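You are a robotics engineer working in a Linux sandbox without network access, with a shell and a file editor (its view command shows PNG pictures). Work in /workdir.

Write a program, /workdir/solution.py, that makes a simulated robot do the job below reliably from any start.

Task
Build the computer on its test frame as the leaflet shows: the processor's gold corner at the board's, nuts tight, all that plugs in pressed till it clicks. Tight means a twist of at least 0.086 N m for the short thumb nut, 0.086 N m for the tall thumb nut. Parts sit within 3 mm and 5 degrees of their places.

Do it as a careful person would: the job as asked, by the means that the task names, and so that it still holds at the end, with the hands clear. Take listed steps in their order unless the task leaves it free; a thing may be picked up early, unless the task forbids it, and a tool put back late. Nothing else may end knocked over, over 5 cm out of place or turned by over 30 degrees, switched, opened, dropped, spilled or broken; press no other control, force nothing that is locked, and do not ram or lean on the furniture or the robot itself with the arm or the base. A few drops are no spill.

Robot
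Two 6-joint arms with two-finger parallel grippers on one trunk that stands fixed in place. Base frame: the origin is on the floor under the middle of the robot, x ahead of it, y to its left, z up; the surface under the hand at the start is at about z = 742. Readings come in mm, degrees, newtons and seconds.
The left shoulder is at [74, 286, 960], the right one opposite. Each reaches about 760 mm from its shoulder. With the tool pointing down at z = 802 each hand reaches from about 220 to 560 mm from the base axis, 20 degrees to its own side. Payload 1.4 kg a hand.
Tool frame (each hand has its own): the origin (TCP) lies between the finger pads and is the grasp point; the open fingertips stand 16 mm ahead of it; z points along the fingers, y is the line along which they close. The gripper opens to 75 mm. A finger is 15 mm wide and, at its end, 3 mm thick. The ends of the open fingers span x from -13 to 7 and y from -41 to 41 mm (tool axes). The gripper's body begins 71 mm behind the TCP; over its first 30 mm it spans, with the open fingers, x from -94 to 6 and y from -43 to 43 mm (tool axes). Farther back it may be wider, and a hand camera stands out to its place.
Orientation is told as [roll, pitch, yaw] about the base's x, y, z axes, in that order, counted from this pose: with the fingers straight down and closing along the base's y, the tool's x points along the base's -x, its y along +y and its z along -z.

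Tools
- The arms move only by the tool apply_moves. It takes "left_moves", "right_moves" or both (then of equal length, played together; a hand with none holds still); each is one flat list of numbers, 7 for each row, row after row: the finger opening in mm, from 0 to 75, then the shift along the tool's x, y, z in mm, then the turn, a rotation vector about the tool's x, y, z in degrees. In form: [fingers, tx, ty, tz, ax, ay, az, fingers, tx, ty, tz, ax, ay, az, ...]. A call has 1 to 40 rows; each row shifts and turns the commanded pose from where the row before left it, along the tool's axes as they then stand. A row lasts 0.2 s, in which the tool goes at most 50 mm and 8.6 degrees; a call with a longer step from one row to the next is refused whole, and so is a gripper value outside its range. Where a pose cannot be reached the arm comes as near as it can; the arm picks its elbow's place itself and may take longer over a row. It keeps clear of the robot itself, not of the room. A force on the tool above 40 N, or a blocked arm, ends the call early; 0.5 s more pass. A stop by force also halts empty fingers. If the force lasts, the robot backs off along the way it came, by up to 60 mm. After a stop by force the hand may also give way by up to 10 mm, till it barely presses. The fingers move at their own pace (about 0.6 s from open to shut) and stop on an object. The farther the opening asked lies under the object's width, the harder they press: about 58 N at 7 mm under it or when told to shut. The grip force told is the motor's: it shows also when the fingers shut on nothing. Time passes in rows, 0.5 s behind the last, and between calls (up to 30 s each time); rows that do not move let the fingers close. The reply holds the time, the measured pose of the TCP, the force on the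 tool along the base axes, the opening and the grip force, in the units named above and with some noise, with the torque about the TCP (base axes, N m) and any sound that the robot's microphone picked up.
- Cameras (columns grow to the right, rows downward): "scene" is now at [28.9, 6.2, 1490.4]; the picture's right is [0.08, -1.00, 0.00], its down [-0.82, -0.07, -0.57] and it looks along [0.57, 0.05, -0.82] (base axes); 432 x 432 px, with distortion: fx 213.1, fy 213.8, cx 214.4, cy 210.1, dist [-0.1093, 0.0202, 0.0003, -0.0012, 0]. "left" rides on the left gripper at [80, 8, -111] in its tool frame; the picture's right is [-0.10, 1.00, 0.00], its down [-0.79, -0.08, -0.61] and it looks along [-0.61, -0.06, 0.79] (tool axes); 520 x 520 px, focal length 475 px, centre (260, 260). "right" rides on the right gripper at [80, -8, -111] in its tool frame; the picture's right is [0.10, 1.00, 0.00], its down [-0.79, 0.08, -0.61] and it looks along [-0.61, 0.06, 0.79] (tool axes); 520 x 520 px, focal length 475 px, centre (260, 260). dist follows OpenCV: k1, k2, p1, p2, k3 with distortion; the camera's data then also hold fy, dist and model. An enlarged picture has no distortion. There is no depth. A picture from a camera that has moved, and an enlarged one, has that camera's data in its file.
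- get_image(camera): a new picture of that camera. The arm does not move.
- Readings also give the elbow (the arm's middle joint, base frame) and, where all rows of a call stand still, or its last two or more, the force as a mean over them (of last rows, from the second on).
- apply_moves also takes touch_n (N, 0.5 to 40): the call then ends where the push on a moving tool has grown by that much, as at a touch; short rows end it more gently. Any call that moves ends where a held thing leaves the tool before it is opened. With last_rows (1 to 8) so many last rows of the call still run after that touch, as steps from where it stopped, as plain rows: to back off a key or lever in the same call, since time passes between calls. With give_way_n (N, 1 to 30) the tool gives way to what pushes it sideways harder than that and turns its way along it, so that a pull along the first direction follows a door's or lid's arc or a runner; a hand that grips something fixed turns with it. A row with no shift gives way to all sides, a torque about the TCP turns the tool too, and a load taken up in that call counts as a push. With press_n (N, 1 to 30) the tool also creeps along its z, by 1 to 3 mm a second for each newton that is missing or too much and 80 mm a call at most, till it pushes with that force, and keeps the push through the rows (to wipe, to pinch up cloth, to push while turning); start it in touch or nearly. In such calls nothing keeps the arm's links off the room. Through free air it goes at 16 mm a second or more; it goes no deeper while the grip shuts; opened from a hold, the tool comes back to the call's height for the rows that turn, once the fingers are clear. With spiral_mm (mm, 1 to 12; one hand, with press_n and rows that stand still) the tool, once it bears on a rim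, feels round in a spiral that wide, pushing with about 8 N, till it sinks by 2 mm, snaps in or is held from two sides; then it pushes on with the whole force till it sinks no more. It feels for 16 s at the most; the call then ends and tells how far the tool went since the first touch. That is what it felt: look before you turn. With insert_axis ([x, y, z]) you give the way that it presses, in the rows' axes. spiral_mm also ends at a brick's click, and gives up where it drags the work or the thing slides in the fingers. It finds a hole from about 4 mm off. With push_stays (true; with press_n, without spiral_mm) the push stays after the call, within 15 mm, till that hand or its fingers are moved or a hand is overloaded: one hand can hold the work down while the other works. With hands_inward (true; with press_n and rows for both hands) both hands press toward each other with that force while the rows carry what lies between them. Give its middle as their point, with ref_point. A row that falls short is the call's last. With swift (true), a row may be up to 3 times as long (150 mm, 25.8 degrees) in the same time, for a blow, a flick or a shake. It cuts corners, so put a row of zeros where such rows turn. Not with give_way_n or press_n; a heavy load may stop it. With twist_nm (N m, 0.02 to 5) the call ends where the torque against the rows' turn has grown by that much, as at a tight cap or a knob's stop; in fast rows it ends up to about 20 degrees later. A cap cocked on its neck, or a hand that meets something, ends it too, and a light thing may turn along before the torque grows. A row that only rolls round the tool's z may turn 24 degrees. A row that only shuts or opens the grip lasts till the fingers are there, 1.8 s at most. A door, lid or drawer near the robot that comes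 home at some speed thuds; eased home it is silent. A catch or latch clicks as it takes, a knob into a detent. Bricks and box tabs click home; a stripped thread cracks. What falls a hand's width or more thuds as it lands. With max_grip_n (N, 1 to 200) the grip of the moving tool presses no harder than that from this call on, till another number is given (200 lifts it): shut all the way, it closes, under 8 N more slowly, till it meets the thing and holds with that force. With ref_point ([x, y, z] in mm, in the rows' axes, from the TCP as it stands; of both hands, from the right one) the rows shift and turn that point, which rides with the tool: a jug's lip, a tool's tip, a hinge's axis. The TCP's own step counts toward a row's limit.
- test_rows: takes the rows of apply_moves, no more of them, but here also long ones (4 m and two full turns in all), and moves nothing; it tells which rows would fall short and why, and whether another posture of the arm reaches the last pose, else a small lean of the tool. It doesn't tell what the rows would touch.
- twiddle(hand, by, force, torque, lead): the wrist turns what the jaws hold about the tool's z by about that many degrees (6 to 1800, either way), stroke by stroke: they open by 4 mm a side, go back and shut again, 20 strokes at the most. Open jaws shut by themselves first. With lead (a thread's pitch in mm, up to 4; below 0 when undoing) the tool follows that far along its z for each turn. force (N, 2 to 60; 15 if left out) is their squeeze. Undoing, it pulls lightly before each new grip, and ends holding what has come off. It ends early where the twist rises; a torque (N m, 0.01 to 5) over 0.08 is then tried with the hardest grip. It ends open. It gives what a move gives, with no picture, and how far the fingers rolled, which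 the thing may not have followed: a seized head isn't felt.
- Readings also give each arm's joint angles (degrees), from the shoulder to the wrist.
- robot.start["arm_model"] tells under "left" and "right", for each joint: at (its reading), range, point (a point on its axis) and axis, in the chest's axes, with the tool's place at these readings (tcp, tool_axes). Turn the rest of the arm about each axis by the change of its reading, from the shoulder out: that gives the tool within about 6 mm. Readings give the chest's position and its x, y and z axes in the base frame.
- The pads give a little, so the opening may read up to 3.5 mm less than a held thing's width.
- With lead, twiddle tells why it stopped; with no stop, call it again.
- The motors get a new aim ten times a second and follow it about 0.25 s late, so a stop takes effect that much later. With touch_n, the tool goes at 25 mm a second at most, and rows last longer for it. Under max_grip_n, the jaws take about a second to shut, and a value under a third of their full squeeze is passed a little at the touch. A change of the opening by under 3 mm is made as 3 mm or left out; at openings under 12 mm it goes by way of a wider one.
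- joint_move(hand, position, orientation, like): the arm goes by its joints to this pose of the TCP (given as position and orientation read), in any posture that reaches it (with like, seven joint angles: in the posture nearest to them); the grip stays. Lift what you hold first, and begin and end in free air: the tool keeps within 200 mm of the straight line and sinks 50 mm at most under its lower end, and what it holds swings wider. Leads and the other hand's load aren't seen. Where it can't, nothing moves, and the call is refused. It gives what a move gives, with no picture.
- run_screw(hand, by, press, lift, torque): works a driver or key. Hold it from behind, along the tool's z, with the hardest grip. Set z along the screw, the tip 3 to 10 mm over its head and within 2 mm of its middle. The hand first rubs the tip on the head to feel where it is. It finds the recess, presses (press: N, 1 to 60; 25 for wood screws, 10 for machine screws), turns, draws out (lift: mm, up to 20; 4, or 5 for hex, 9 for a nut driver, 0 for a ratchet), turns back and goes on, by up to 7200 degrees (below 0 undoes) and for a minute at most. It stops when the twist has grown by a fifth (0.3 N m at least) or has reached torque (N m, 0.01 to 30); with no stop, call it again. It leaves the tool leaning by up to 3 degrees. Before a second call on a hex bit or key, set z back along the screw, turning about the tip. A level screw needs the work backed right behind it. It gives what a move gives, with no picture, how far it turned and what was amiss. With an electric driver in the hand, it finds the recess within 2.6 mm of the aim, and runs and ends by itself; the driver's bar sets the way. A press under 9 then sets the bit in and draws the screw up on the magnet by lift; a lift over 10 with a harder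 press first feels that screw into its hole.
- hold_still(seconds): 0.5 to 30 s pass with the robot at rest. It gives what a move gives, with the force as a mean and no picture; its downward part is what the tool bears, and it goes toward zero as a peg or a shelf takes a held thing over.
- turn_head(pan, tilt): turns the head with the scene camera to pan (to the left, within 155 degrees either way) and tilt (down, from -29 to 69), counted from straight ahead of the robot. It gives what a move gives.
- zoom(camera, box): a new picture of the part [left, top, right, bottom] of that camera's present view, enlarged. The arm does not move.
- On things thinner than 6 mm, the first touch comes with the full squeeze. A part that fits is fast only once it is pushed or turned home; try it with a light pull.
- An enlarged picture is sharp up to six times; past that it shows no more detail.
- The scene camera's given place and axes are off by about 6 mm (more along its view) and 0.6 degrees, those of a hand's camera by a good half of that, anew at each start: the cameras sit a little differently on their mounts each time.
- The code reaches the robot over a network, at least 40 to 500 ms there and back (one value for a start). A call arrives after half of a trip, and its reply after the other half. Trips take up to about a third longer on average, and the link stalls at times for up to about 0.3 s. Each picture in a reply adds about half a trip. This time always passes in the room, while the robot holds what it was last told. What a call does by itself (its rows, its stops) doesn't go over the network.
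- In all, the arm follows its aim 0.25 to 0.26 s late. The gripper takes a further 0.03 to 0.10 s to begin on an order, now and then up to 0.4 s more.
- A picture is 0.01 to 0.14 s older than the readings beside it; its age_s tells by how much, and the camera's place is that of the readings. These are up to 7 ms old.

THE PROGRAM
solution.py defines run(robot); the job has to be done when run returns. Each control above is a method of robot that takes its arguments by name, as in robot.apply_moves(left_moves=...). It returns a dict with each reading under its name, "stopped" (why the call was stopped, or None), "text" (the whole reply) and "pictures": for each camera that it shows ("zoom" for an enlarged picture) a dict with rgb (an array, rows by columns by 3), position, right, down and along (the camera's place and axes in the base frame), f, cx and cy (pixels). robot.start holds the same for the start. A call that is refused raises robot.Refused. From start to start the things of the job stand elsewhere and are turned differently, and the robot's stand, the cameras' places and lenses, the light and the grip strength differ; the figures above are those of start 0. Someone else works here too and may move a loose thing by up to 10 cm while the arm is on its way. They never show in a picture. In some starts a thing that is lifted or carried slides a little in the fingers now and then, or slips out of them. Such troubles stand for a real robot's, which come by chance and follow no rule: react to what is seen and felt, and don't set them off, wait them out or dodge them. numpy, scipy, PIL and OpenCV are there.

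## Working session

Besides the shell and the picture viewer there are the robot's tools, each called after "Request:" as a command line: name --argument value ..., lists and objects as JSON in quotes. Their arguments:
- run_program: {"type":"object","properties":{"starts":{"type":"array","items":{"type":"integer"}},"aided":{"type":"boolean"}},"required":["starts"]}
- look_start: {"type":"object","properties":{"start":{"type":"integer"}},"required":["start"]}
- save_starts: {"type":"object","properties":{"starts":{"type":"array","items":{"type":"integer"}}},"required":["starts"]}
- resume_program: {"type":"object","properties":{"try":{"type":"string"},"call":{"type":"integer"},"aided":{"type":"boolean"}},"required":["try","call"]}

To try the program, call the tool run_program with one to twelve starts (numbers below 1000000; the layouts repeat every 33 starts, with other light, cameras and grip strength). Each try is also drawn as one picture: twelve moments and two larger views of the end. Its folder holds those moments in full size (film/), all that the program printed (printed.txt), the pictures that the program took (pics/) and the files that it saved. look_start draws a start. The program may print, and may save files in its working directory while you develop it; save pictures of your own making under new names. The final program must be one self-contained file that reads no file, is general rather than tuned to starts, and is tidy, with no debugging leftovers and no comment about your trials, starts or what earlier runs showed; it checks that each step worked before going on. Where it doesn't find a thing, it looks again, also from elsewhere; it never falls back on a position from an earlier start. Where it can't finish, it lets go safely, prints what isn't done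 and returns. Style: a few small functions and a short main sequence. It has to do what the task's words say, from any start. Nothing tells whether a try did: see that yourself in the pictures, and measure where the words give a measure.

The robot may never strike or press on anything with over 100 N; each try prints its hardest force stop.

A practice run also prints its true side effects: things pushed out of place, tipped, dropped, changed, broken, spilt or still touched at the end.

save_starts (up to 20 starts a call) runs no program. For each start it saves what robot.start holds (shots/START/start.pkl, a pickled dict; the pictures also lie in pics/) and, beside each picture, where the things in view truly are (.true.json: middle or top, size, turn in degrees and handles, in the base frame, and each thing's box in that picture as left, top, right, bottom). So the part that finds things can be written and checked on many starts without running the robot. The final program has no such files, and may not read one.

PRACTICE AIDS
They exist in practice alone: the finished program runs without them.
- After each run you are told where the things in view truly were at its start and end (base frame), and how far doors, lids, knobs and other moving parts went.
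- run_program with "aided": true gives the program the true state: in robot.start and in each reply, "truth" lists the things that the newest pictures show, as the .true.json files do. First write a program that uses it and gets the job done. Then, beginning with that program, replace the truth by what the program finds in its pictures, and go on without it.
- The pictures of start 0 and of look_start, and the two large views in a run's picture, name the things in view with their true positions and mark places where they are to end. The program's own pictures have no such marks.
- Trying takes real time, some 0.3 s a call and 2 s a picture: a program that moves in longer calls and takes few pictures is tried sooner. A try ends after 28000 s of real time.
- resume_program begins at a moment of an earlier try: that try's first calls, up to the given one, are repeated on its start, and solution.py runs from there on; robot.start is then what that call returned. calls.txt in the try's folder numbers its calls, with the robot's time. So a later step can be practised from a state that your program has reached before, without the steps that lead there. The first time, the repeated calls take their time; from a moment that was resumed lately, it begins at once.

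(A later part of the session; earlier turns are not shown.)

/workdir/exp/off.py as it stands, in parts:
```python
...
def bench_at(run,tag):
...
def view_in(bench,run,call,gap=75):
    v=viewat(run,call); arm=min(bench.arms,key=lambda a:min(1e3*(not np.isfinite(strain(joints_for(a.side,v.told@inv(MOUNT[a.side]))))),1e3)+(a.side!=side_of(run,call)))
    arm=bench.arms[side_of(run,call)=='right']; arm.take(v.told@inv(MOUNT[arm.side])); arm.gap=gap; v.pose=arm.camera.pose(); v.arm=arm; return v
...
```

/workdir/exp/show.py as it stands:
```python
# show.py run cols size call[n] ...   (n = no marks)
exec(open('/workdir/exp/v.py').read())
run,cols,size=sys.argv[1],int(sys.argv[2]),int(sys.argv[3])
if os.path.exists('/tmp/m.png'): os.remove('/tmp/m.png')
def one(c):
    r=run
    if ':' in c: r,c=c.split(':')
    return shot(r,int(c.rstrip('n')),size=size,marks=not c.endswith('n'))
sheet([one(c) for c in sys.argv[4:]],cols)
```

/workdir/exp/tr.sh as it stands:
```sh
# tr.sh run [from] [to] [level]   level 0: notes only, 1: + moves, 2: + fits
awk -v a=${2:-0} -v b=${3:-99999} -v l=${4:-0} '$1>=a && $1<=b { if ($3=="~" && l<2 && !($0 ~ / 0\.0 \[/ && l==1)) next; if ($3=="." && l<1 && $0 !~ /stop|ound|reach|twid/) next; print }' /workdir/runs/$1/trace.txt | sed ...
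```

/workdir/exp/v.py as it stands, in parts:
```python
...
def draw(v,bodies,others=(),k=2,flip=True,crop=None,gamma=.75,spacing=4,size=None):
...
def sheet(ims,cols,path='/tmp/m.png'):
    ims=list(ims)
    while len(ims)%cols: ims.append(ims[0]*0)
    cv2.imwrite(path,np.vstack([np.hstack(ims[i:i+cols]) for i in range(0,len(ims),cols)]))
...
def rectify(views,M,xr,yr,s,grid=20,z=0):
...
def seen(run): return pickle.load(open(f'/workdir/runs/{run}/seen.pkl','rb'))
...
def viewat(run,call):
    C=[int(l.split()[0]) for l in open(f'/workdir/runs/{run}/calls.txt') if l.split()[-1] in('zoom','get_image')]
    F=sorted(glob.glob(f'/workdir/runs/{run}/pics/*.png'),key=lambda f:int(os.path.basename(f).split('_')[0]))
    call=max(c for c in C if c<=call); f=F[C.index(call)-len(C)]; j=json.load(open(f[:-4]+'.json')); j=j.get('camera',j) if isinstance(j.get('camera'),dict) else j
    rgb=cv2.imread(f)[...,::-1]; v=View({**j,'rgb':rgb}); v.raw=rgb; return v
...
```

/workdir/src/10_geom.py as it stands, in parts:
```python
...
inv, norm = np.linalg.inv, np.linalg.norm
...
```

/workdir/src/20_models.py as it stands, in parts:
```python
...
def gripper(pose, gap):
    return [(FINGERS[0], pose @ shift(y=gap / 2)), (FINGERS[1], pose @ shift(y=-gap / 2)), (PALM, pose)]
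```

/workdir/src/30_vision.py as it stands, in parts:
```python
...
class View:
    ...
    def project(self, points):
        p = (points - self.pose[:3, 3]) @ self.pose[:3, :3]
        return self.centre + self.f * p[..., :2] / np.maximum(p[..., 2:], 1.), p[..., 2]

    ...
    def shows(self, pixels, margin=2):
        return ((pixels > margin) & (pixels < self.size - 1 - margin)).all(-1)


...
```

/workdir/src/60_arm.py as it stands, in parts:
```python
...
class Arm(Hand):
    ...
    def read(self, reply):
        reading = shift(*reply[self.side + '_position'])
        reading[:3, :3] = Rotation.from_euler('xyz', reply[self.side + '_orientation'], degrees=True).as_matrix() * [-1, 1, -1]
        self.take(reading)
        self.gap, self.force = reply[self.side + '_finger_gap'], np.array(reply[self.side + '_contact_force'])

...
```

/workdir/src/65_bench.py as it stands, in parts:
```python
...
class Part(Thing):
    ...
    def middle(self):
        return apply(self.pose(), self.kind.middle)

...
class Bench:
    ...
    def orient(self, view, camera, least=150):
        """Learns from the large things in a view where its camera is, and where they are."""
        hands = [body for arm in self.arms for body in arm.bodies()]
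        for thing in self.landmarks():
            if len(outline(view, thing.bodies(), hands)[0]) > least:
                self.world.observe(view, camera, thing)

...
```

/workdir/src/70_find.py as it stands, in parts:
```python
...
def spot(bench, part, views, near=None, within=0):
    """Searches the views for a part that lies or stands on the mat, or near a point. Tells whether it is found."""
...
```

View /tmp/m.png

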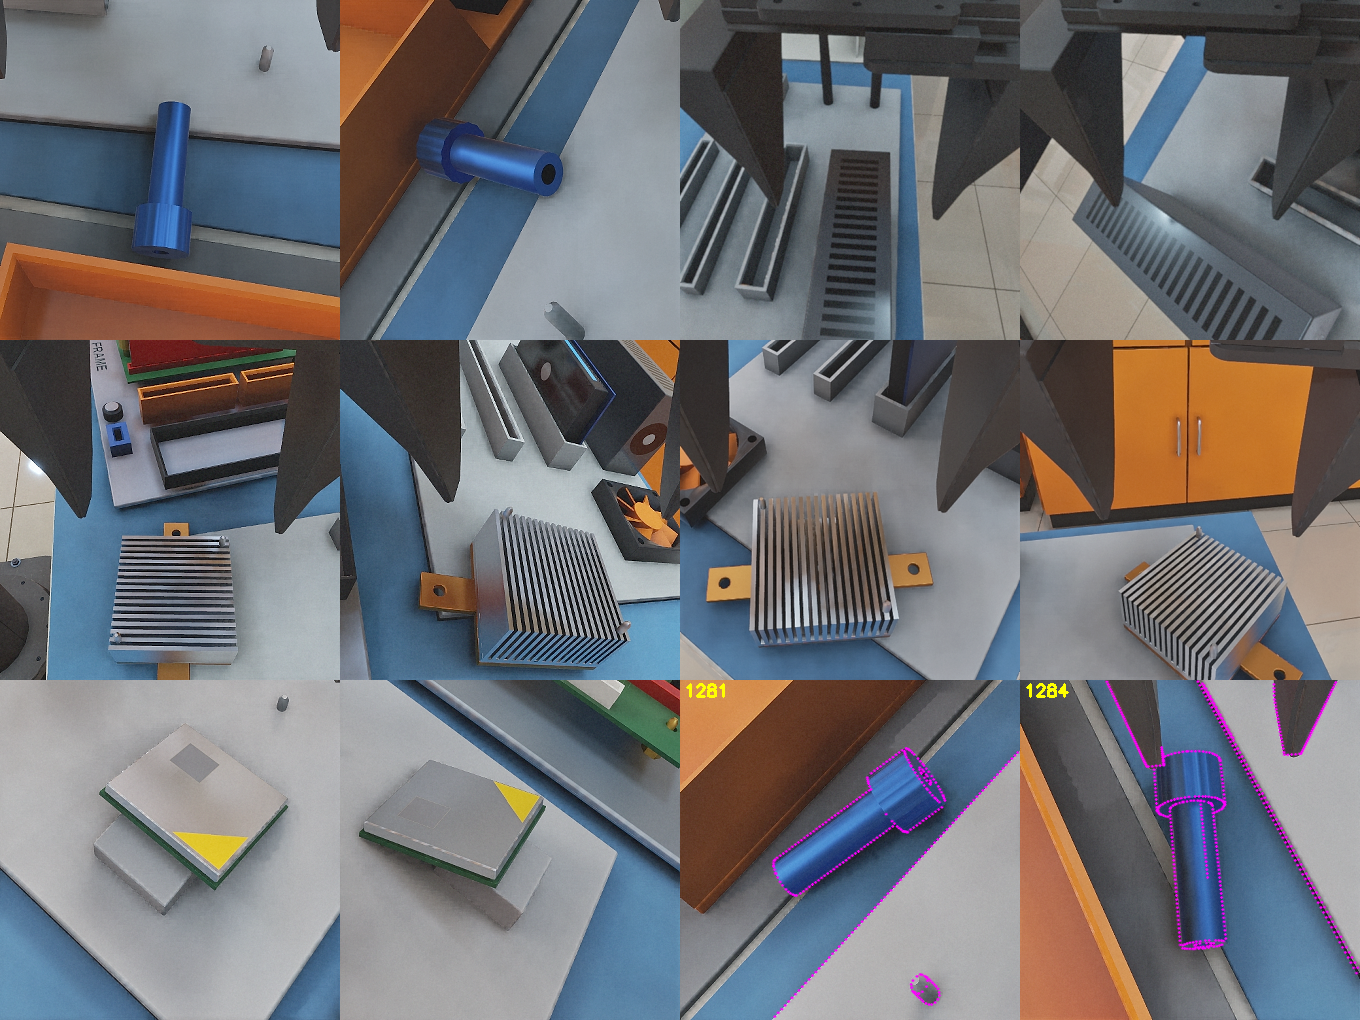

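```bash
cd /workdir && cat > exp/t_spot.py <<'E'
exec(open('/workdir/exp/off.py').read())
CASES=[('021_start0',11,'tall',[1183,1186],None),('021_start0',14,'power',[1508,1511],None),('021_start4',9,'finned',[621,624],None),('021_start9',9,'finned',[724,727],None),
 ('021_start9',3,'proc',[343,346],None),('021_start7',3,'proc',[457,460],None),('021_start9',11,'tall',[1278,1281],None),('021_start0',4,'beep',[489,492],(568,185,748)),('021_start0',4,'beep',[458,461],None),
 ('021_start9',14,'power',[1550,1553],None),('021_start4',14,'power',[1294,1297],None),('021_start9',15,'solid',[1797,1800],None)]
_seek=seek
def seek(*a,**k):
    global FOUND
    FOUND=_seek(*a,**k); return FOUND
ims=[]
for n,(run,tag,name,calls,near) in enumerate(CASES):
    if sys.argv[1:] and str(n) not in sys.argv[1:]: continue
    b=bench_at(run,tag); part=next(p for p in b.parts if p.name.startswith(name) and not p.fitted)
    near=part.middle() if near is None else np.array(near,float); views=[]
    for c in calls:
        w=view_in(b,run,c-1); b.orient(w,w.arm.camera); views.append(view_in(b,run,c))
    FOUND=[]; t=time.time(); ok=spot(b,part,views,near,18)
    print(n,name,ok,'%.1fs'%(time.time()-t),near,[round(float(f[0]),2) for f in FOUND[:6]])
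    for v in views: ims.append(draw(v,[(part.kind.solids,FOUND[0][1])] if FOUND else [],size=225,spacing=8))
sheet(ims,6)
E
python exp/t_spot.py
```

```text
0 tall False 1.3s [432.32 417.42 749.47] [0.06, 0.04, 0.01, 0.01, -0.0, -0.01]
1 power False 1.0s [ 371.38 -345.59  787.59] [0.0, -0.0, -0.01, -0.02, -0.02, -0.03]
2 finned False 1.2s [ 372.31 -215.6   765.03] [0.06, 0.03, 0.02, 0.02, 0.01, 0.01]
3 finned False 1.6s [ 347.96 -313.82  761.02] [-0.0, -0.01, -0.01, -0.02, -0.02, -0.03]
4 proc False 1.7s [372.83 242.52 758.12] [-0.01, -0.01, -0.03, -0.04, -0.05, -0.06]
5 proc False 0.4s [351.92 230.77 757.86] [-0.0, -0.0, -0.0, -0.0, -0.0, -0.0]
6 tall True 1.2s [386.63 413.17 749.43] [0.18, 0.18, 0.17, 0.04, 0.03, 0.03]
7 beep True 1.4s [568. 185. 748.] [0.23, 0.22, 0.22, 0.22, 0.04, 0.01]
8 beep True 1.4s [617.11 122.54 747.98] [0.19, 0.16, 0.16, 0.05, 0.03, -0.01]
9 power False 1.0s [ 530.26 -360.97  787.03] [-0.02, -0.02, -0.03, -0.17, -0.17, -0.17]
10 power False 1.1s [ 561.52 -354.87  787.01] [-0.02, -0.02, -0.03, -0.03, -0.04, -0.07]
11 solid False 0.7s [ 660.44 -192.98  797.38] [-0.0, -0.0, -0.01, -0.01, -0.01, -0.01]
```

View /tmp/m.png

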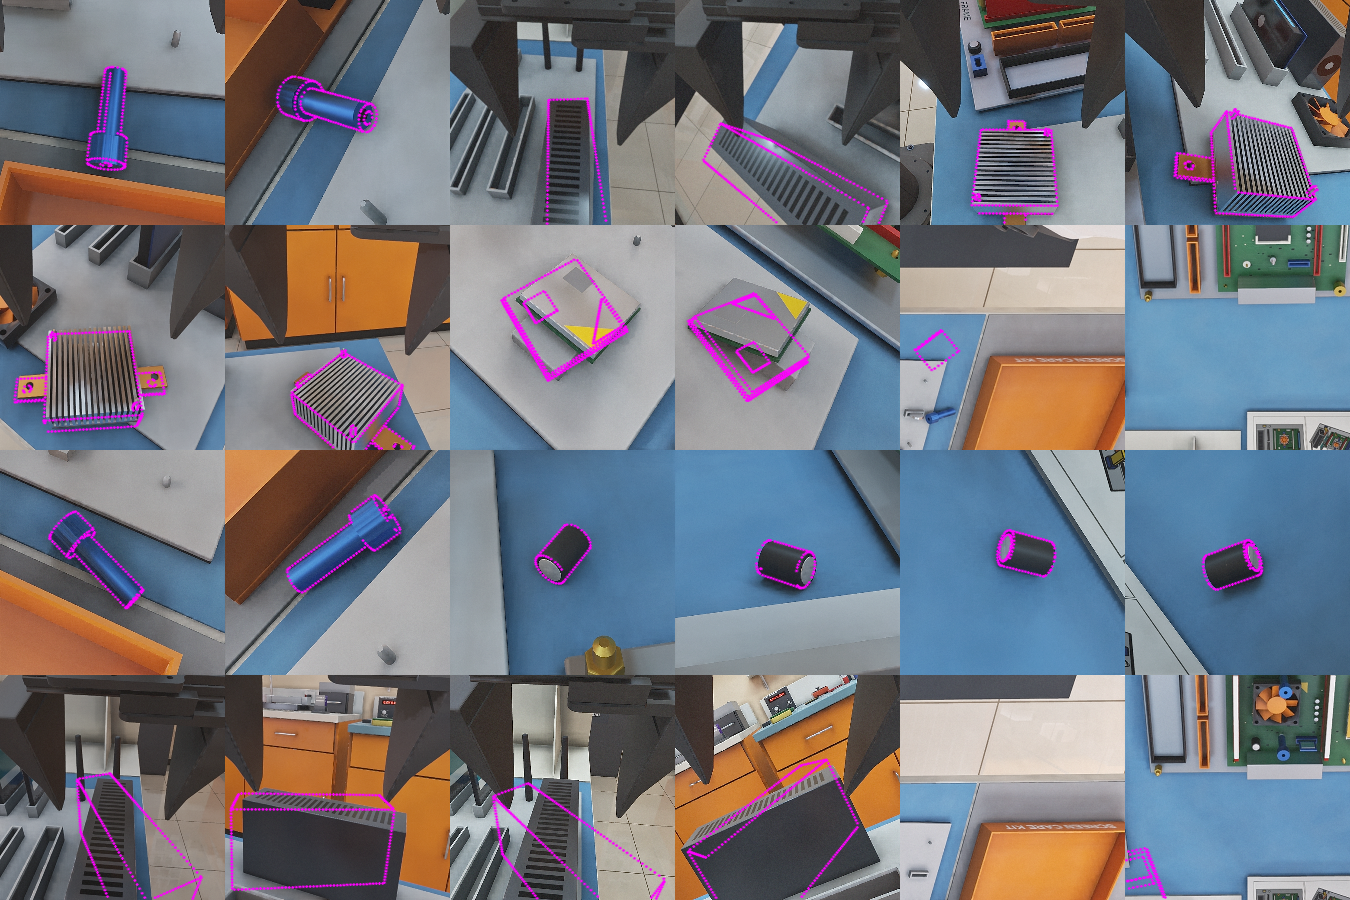

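```bash
cd /workdir && awk '$1>=1620 && $1<=1646 && $3!="~"' runs/021_start4/trace.txt | tail -8 | cut -c1-420; grep "way" runs/021_start4/trace.txt | tail -1; W=200 bash exp/tr.sh 021_start0 1876 1935 0 | grep -v "off\|pecked"; python exp/show.py 021_start0 4 340 1892 1893 1894 1900 1901 1913 1914 1928
```

```text
1643 t3476    . apply l n4 p[340.7 -87.9 807.4] F[-0.5  2.2  6.5] g17.0 left joints allow a turn about the tool's z of: [40.0, -50.0]
1643 t3476   pressed 5 [-1.   0.3  2.9  0.1  0.1  0.1] [-0.5  2.2  6.5]
1644 t3477    . apply l n4 p[339.4 -88.3 805.2] F[ 1.5 -0.8 10.9] g17.0 left joints allow a turn about the tool's z of: [30.0, -50.0]
1644 t3477   pressed 10 [-0.7 -1.2  0.7 -0.1  0.1  0.2] [ 1.5 -0.8 10.9]
1645 t3478    . apply l n4 p[339.  -88.2 804.7] F[-0.5  2.5  8.7] g17.0 left hand out of reach, approached as far as the arm can: row 2 (row 2: the arm would meet the robot's body; short by 7.0 mm and 1.0 degrees) left joints allow a turn about the tool's z of: [0.0, -50.0]
1645 t3478 TROUBLE a pose was out of reach
1646 t3479    . apply l n3 p[339.4 -88.  804.5] F[ 0.4  1.  11.2] g17.0 left hand out of reach, approached as far as the arm can: row 1 (row 1: the arm would meet the robot's body; short by 17.0 mm and 1.0 degrees) left joints allow a turn about the tool's z of: [0.0, -50.0]
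1646 t3479 TROUBLE a pose was out of reach
1620 t3436 way [('left', np.float64(17.3), array([-7.1,  0. , 53.4]), 30)] 1.64 [353.  -87.4 751.7]
1876 t3794 seated [0 0.1 -0.5 0.2 0.7 -0.7]
1876 t3794 STEP 18 aerial
1876 t3794 STATE 18
1876 t3794 way [('right', (8.25), array([2.6, -9.7, 102.1]), 55)] 3.74 [519.9 179.8 761.3]
1888 t3817 sag [-0.2 0.8 1.4 0 -0.1 -0] [43.7 1.1 68.1 0.1 -13.6 0.8]
1890 t3822 watcher 2.47 [-158.3 293.4 194.3]
1930 t3862 pressed 5 [0.5 -6.1 -1.2 -1.2 -0.2 0.1] [-0.3 0.2 6]
1931 t3864 pressed 10 [0.5 -6.3 -2.6 -1.2 -0.4 0.2] [-0.7 0.1 9.8]
1932 t3865 pressed 15 [2.7 -7.4 -5.4 -1.4 -0.9 0.3] [-2.1 -1.1 14.2]
1933 t3867 pressed 20 [0.2 -5.6 -9.6 -0.9 -0.5 0.3] [3.3 3 17.9]
1934 t3869  r n4 p[519 186.5 872.6] F[-5.4 -5.5 0.8] g7.4 stops so far: 1 stopped in row 4 (right hand): the arm was blocked; the commanded pose is now the measured one
1934 t3869 TROUBLE stopped in row 4 (right hand): the arm was blocked; the commanded pose is now the measured one
1935 t3870  l n1 p[415.1 351.4 915.8] F[-0.4 -0.2 0.1] g74.9 stops so far: 1
```

View /tmp/m.png

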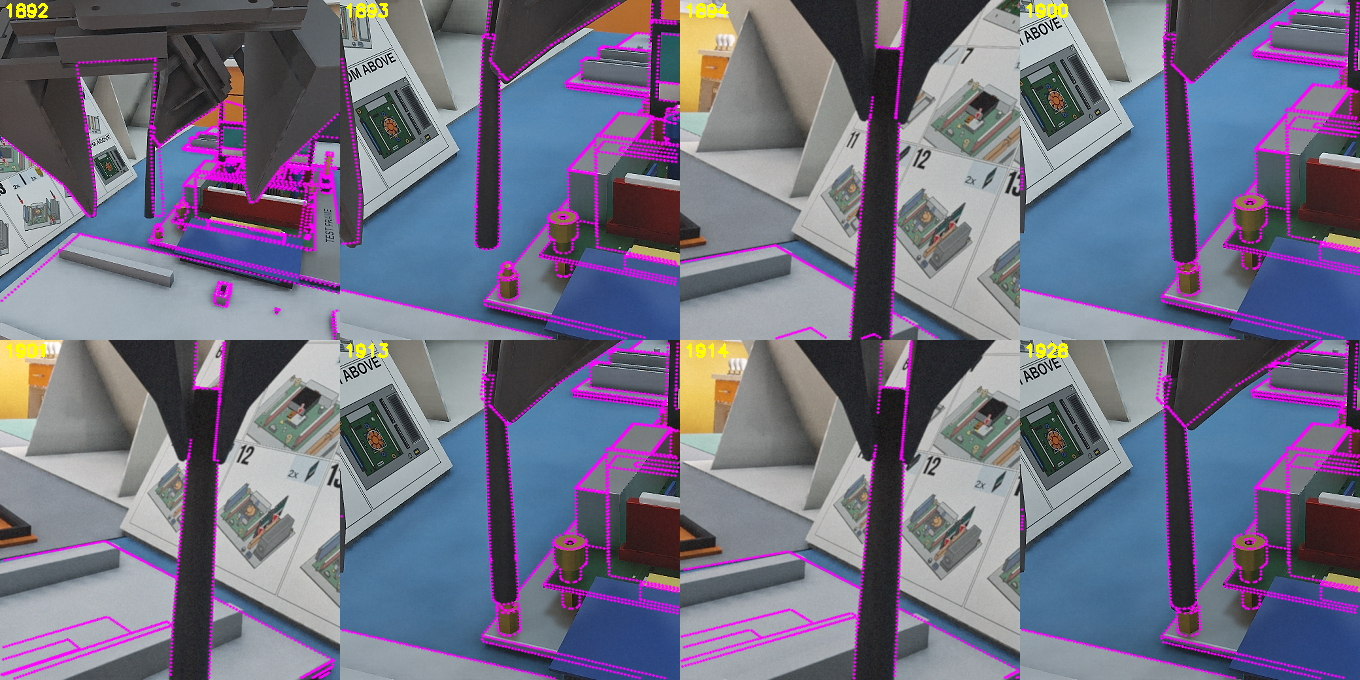

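```bash
cd /workdir && for s in 0 4 7 9; do echo -n "$s: "; awk '$3=="STEP"{n=substr($5,1,4)} $3=="grasp"{f=1;next} f&&$3=="."{g=$0; sub(/.* g/,"",g); split(g,a," "); printf "%s=%s ",n,a[1]; f=0}' runs/021_start$s/trace.txt; echo; done; python - <<'E'
exec(open('/workdir/exp/v.py').read())
S=seen('021_start9'); T=S['truth']
for n in('board holder','card holder','graphics card','power supply','finned cooler','orange box','leaflet'): print(n,[t for c,t in T.get(n,[])][:1])
# rectified left tray after the board has gone
run='021_start0'; S=seen(run); vs=[]
for e in S['seen']:
    if e['name']=='left tray' and e['support'] and e['call']>84:
        v=viewat(run,e['call'])
        if v.f>500: continue
        v.pose=inv(e['pose'])@e['camera']; p,d=v.project(np.array([[0,0,10.],[-60,0,10],[60,0,10]]))
        if v.shows(p,30).all() and d.max()<420: v.hand=[b for P,g in e['hands'] for b in gripper(inv(e['pose'])@P,g)]; v.call=e['call']; vs.append(v)
print([v.call for v in vs]); pickle.dump([(v.call,v.pose) for v in vs],open('/tmp/lt.pkl','wb'))
sheet([rectify(vs,np.eye(4),(-110,110),(-110,100),2.6,z=z) for z in(0,14)],2)
E
```

```text
0: main=44.2 shor=13.8 shor=14.4 shor=8.3 proc=36.2 beep=10.6 beep=9.9 beep=10.6 wire=2.6 coin=2.2 memo=4.8 memo=5.1 finn=57.3 tall=13.8 tall=9.0 cool=58.6 grap=14.1 soli=6.1 soli=6.1 boot=7.0 aeri=7.0 
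4: =10.9 main=44.2 shor=8.3 shor=14.4 proc=34.9 beep=10.9 wire=2.6 coin=1.9 memo=5.1 memo=5.1 finn=57.3 tall=14.4 tall=13.8 cool=58.6 grap=14.1 soli=6.1 soli=6.1 boot=17.3 
7: main=44.0 shor=0.0 shor=8.0 shor=8.0 proc=34.8 beep=10.2 wire=2.5 coin=2.0 
9: =58.7 main=44.2 shor=8.6 shor=13.9 proc=0.0 beep=10.6 wire=2.6 coin=2.0 memo=5.3 memo=5.3 finn=57.4 tall=8.2 tall=13.9 cool=58.7 grap=14.2 soli=6.3 soli=6.3 boot=7.3 aeri=6.6 aeri=9.6 
board holder [{'name': 'board holder', 'centre': [533.0, 295.0, 752.0], 'size': [200.0, 350.0, 20.0], 'yaw': -91.0, 'tilt': 0, 'foot_top_z': [742.0, 762.0]}]
card holder [{'name': 'card holder', 'centre': [535.0, -278.0, 757.0], 'size': [210.0, 370.0, 30.0], 'yaw': -90.0, 'tilt': 0, 'foot_top_z': [742.0, 772.0]}]
graphics card [{'name': 'graphics card', 'centre': [525.0, -281.0, 782.0], 'size': [15.0, 130.0, 69.0], 'yaw': -90.0, 'tilt': 3, 'foot_top_z': [747.0, 817.0]}]
power supply [{'name': 'power supply', 'centre': [540.0, -354.0, 788.0], 'size': [40.0, 150.0, 81.0], 'yaw': -90.0, 'tilt': 0, 'foot_top_z': [748.0, 829.0]}]
finned cooler [{'name': 'finned cooler', 'centre': [358.0, -304.0, 765.0], 'size': [58.0, 106.0, 35.0], 'yaw': -140.0, 'tilt': 0, 'foot_top_z': [748.0, 783.0]}]
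orange box [{'name': 'orange box', 'centre': [520.0, 547.0, 758.0], 'size': [206.0, 316.0, 32.0], 'yaw': -90.0, 'tilt': 0, 'foot_top_z': [742.0, 774.0]}]
leaflet [{'name': 'leaflet', 'centre': [839.0, 222.0, 875.0], 'size': [420.0, 193.0, 265.0], 'yaw': -90.0, 'tilt': 0, 'foot_top_z': [742.0, 1007.0]}]
[87, 123, 125, 147, 900, 1158, 1182, 1201, 1209, 1217, 1267, 1575, 1641, 1703, 1707, 1773]
```

View /tmp/m.png

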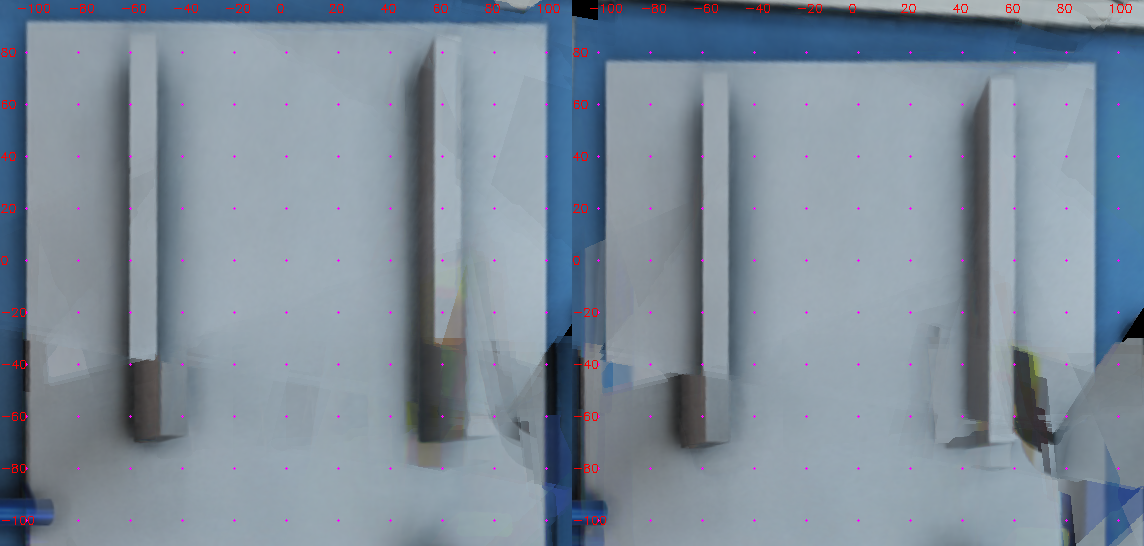

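```bash
cd /workdir; ls; wc -l src/*.py
```

```text
exp
mont.py
pics
runs
shots
solution.py
src
start0
  121 src/10_geom.py
   66 src/20_models.py
   78 src/25_parts.py
  203 src/30_vision.py
   50 src/40_kin.py
  189 src/50_world.py
  125 src/55_search.py
   58 src/57_room.py
  133 src/60_arm.py
  128 src/65_bench.py
   52 src/70_find.py
  206 src/75_plan.py
  341 src/80_skills.py
   74 src/90_main.py
 1824 total
```

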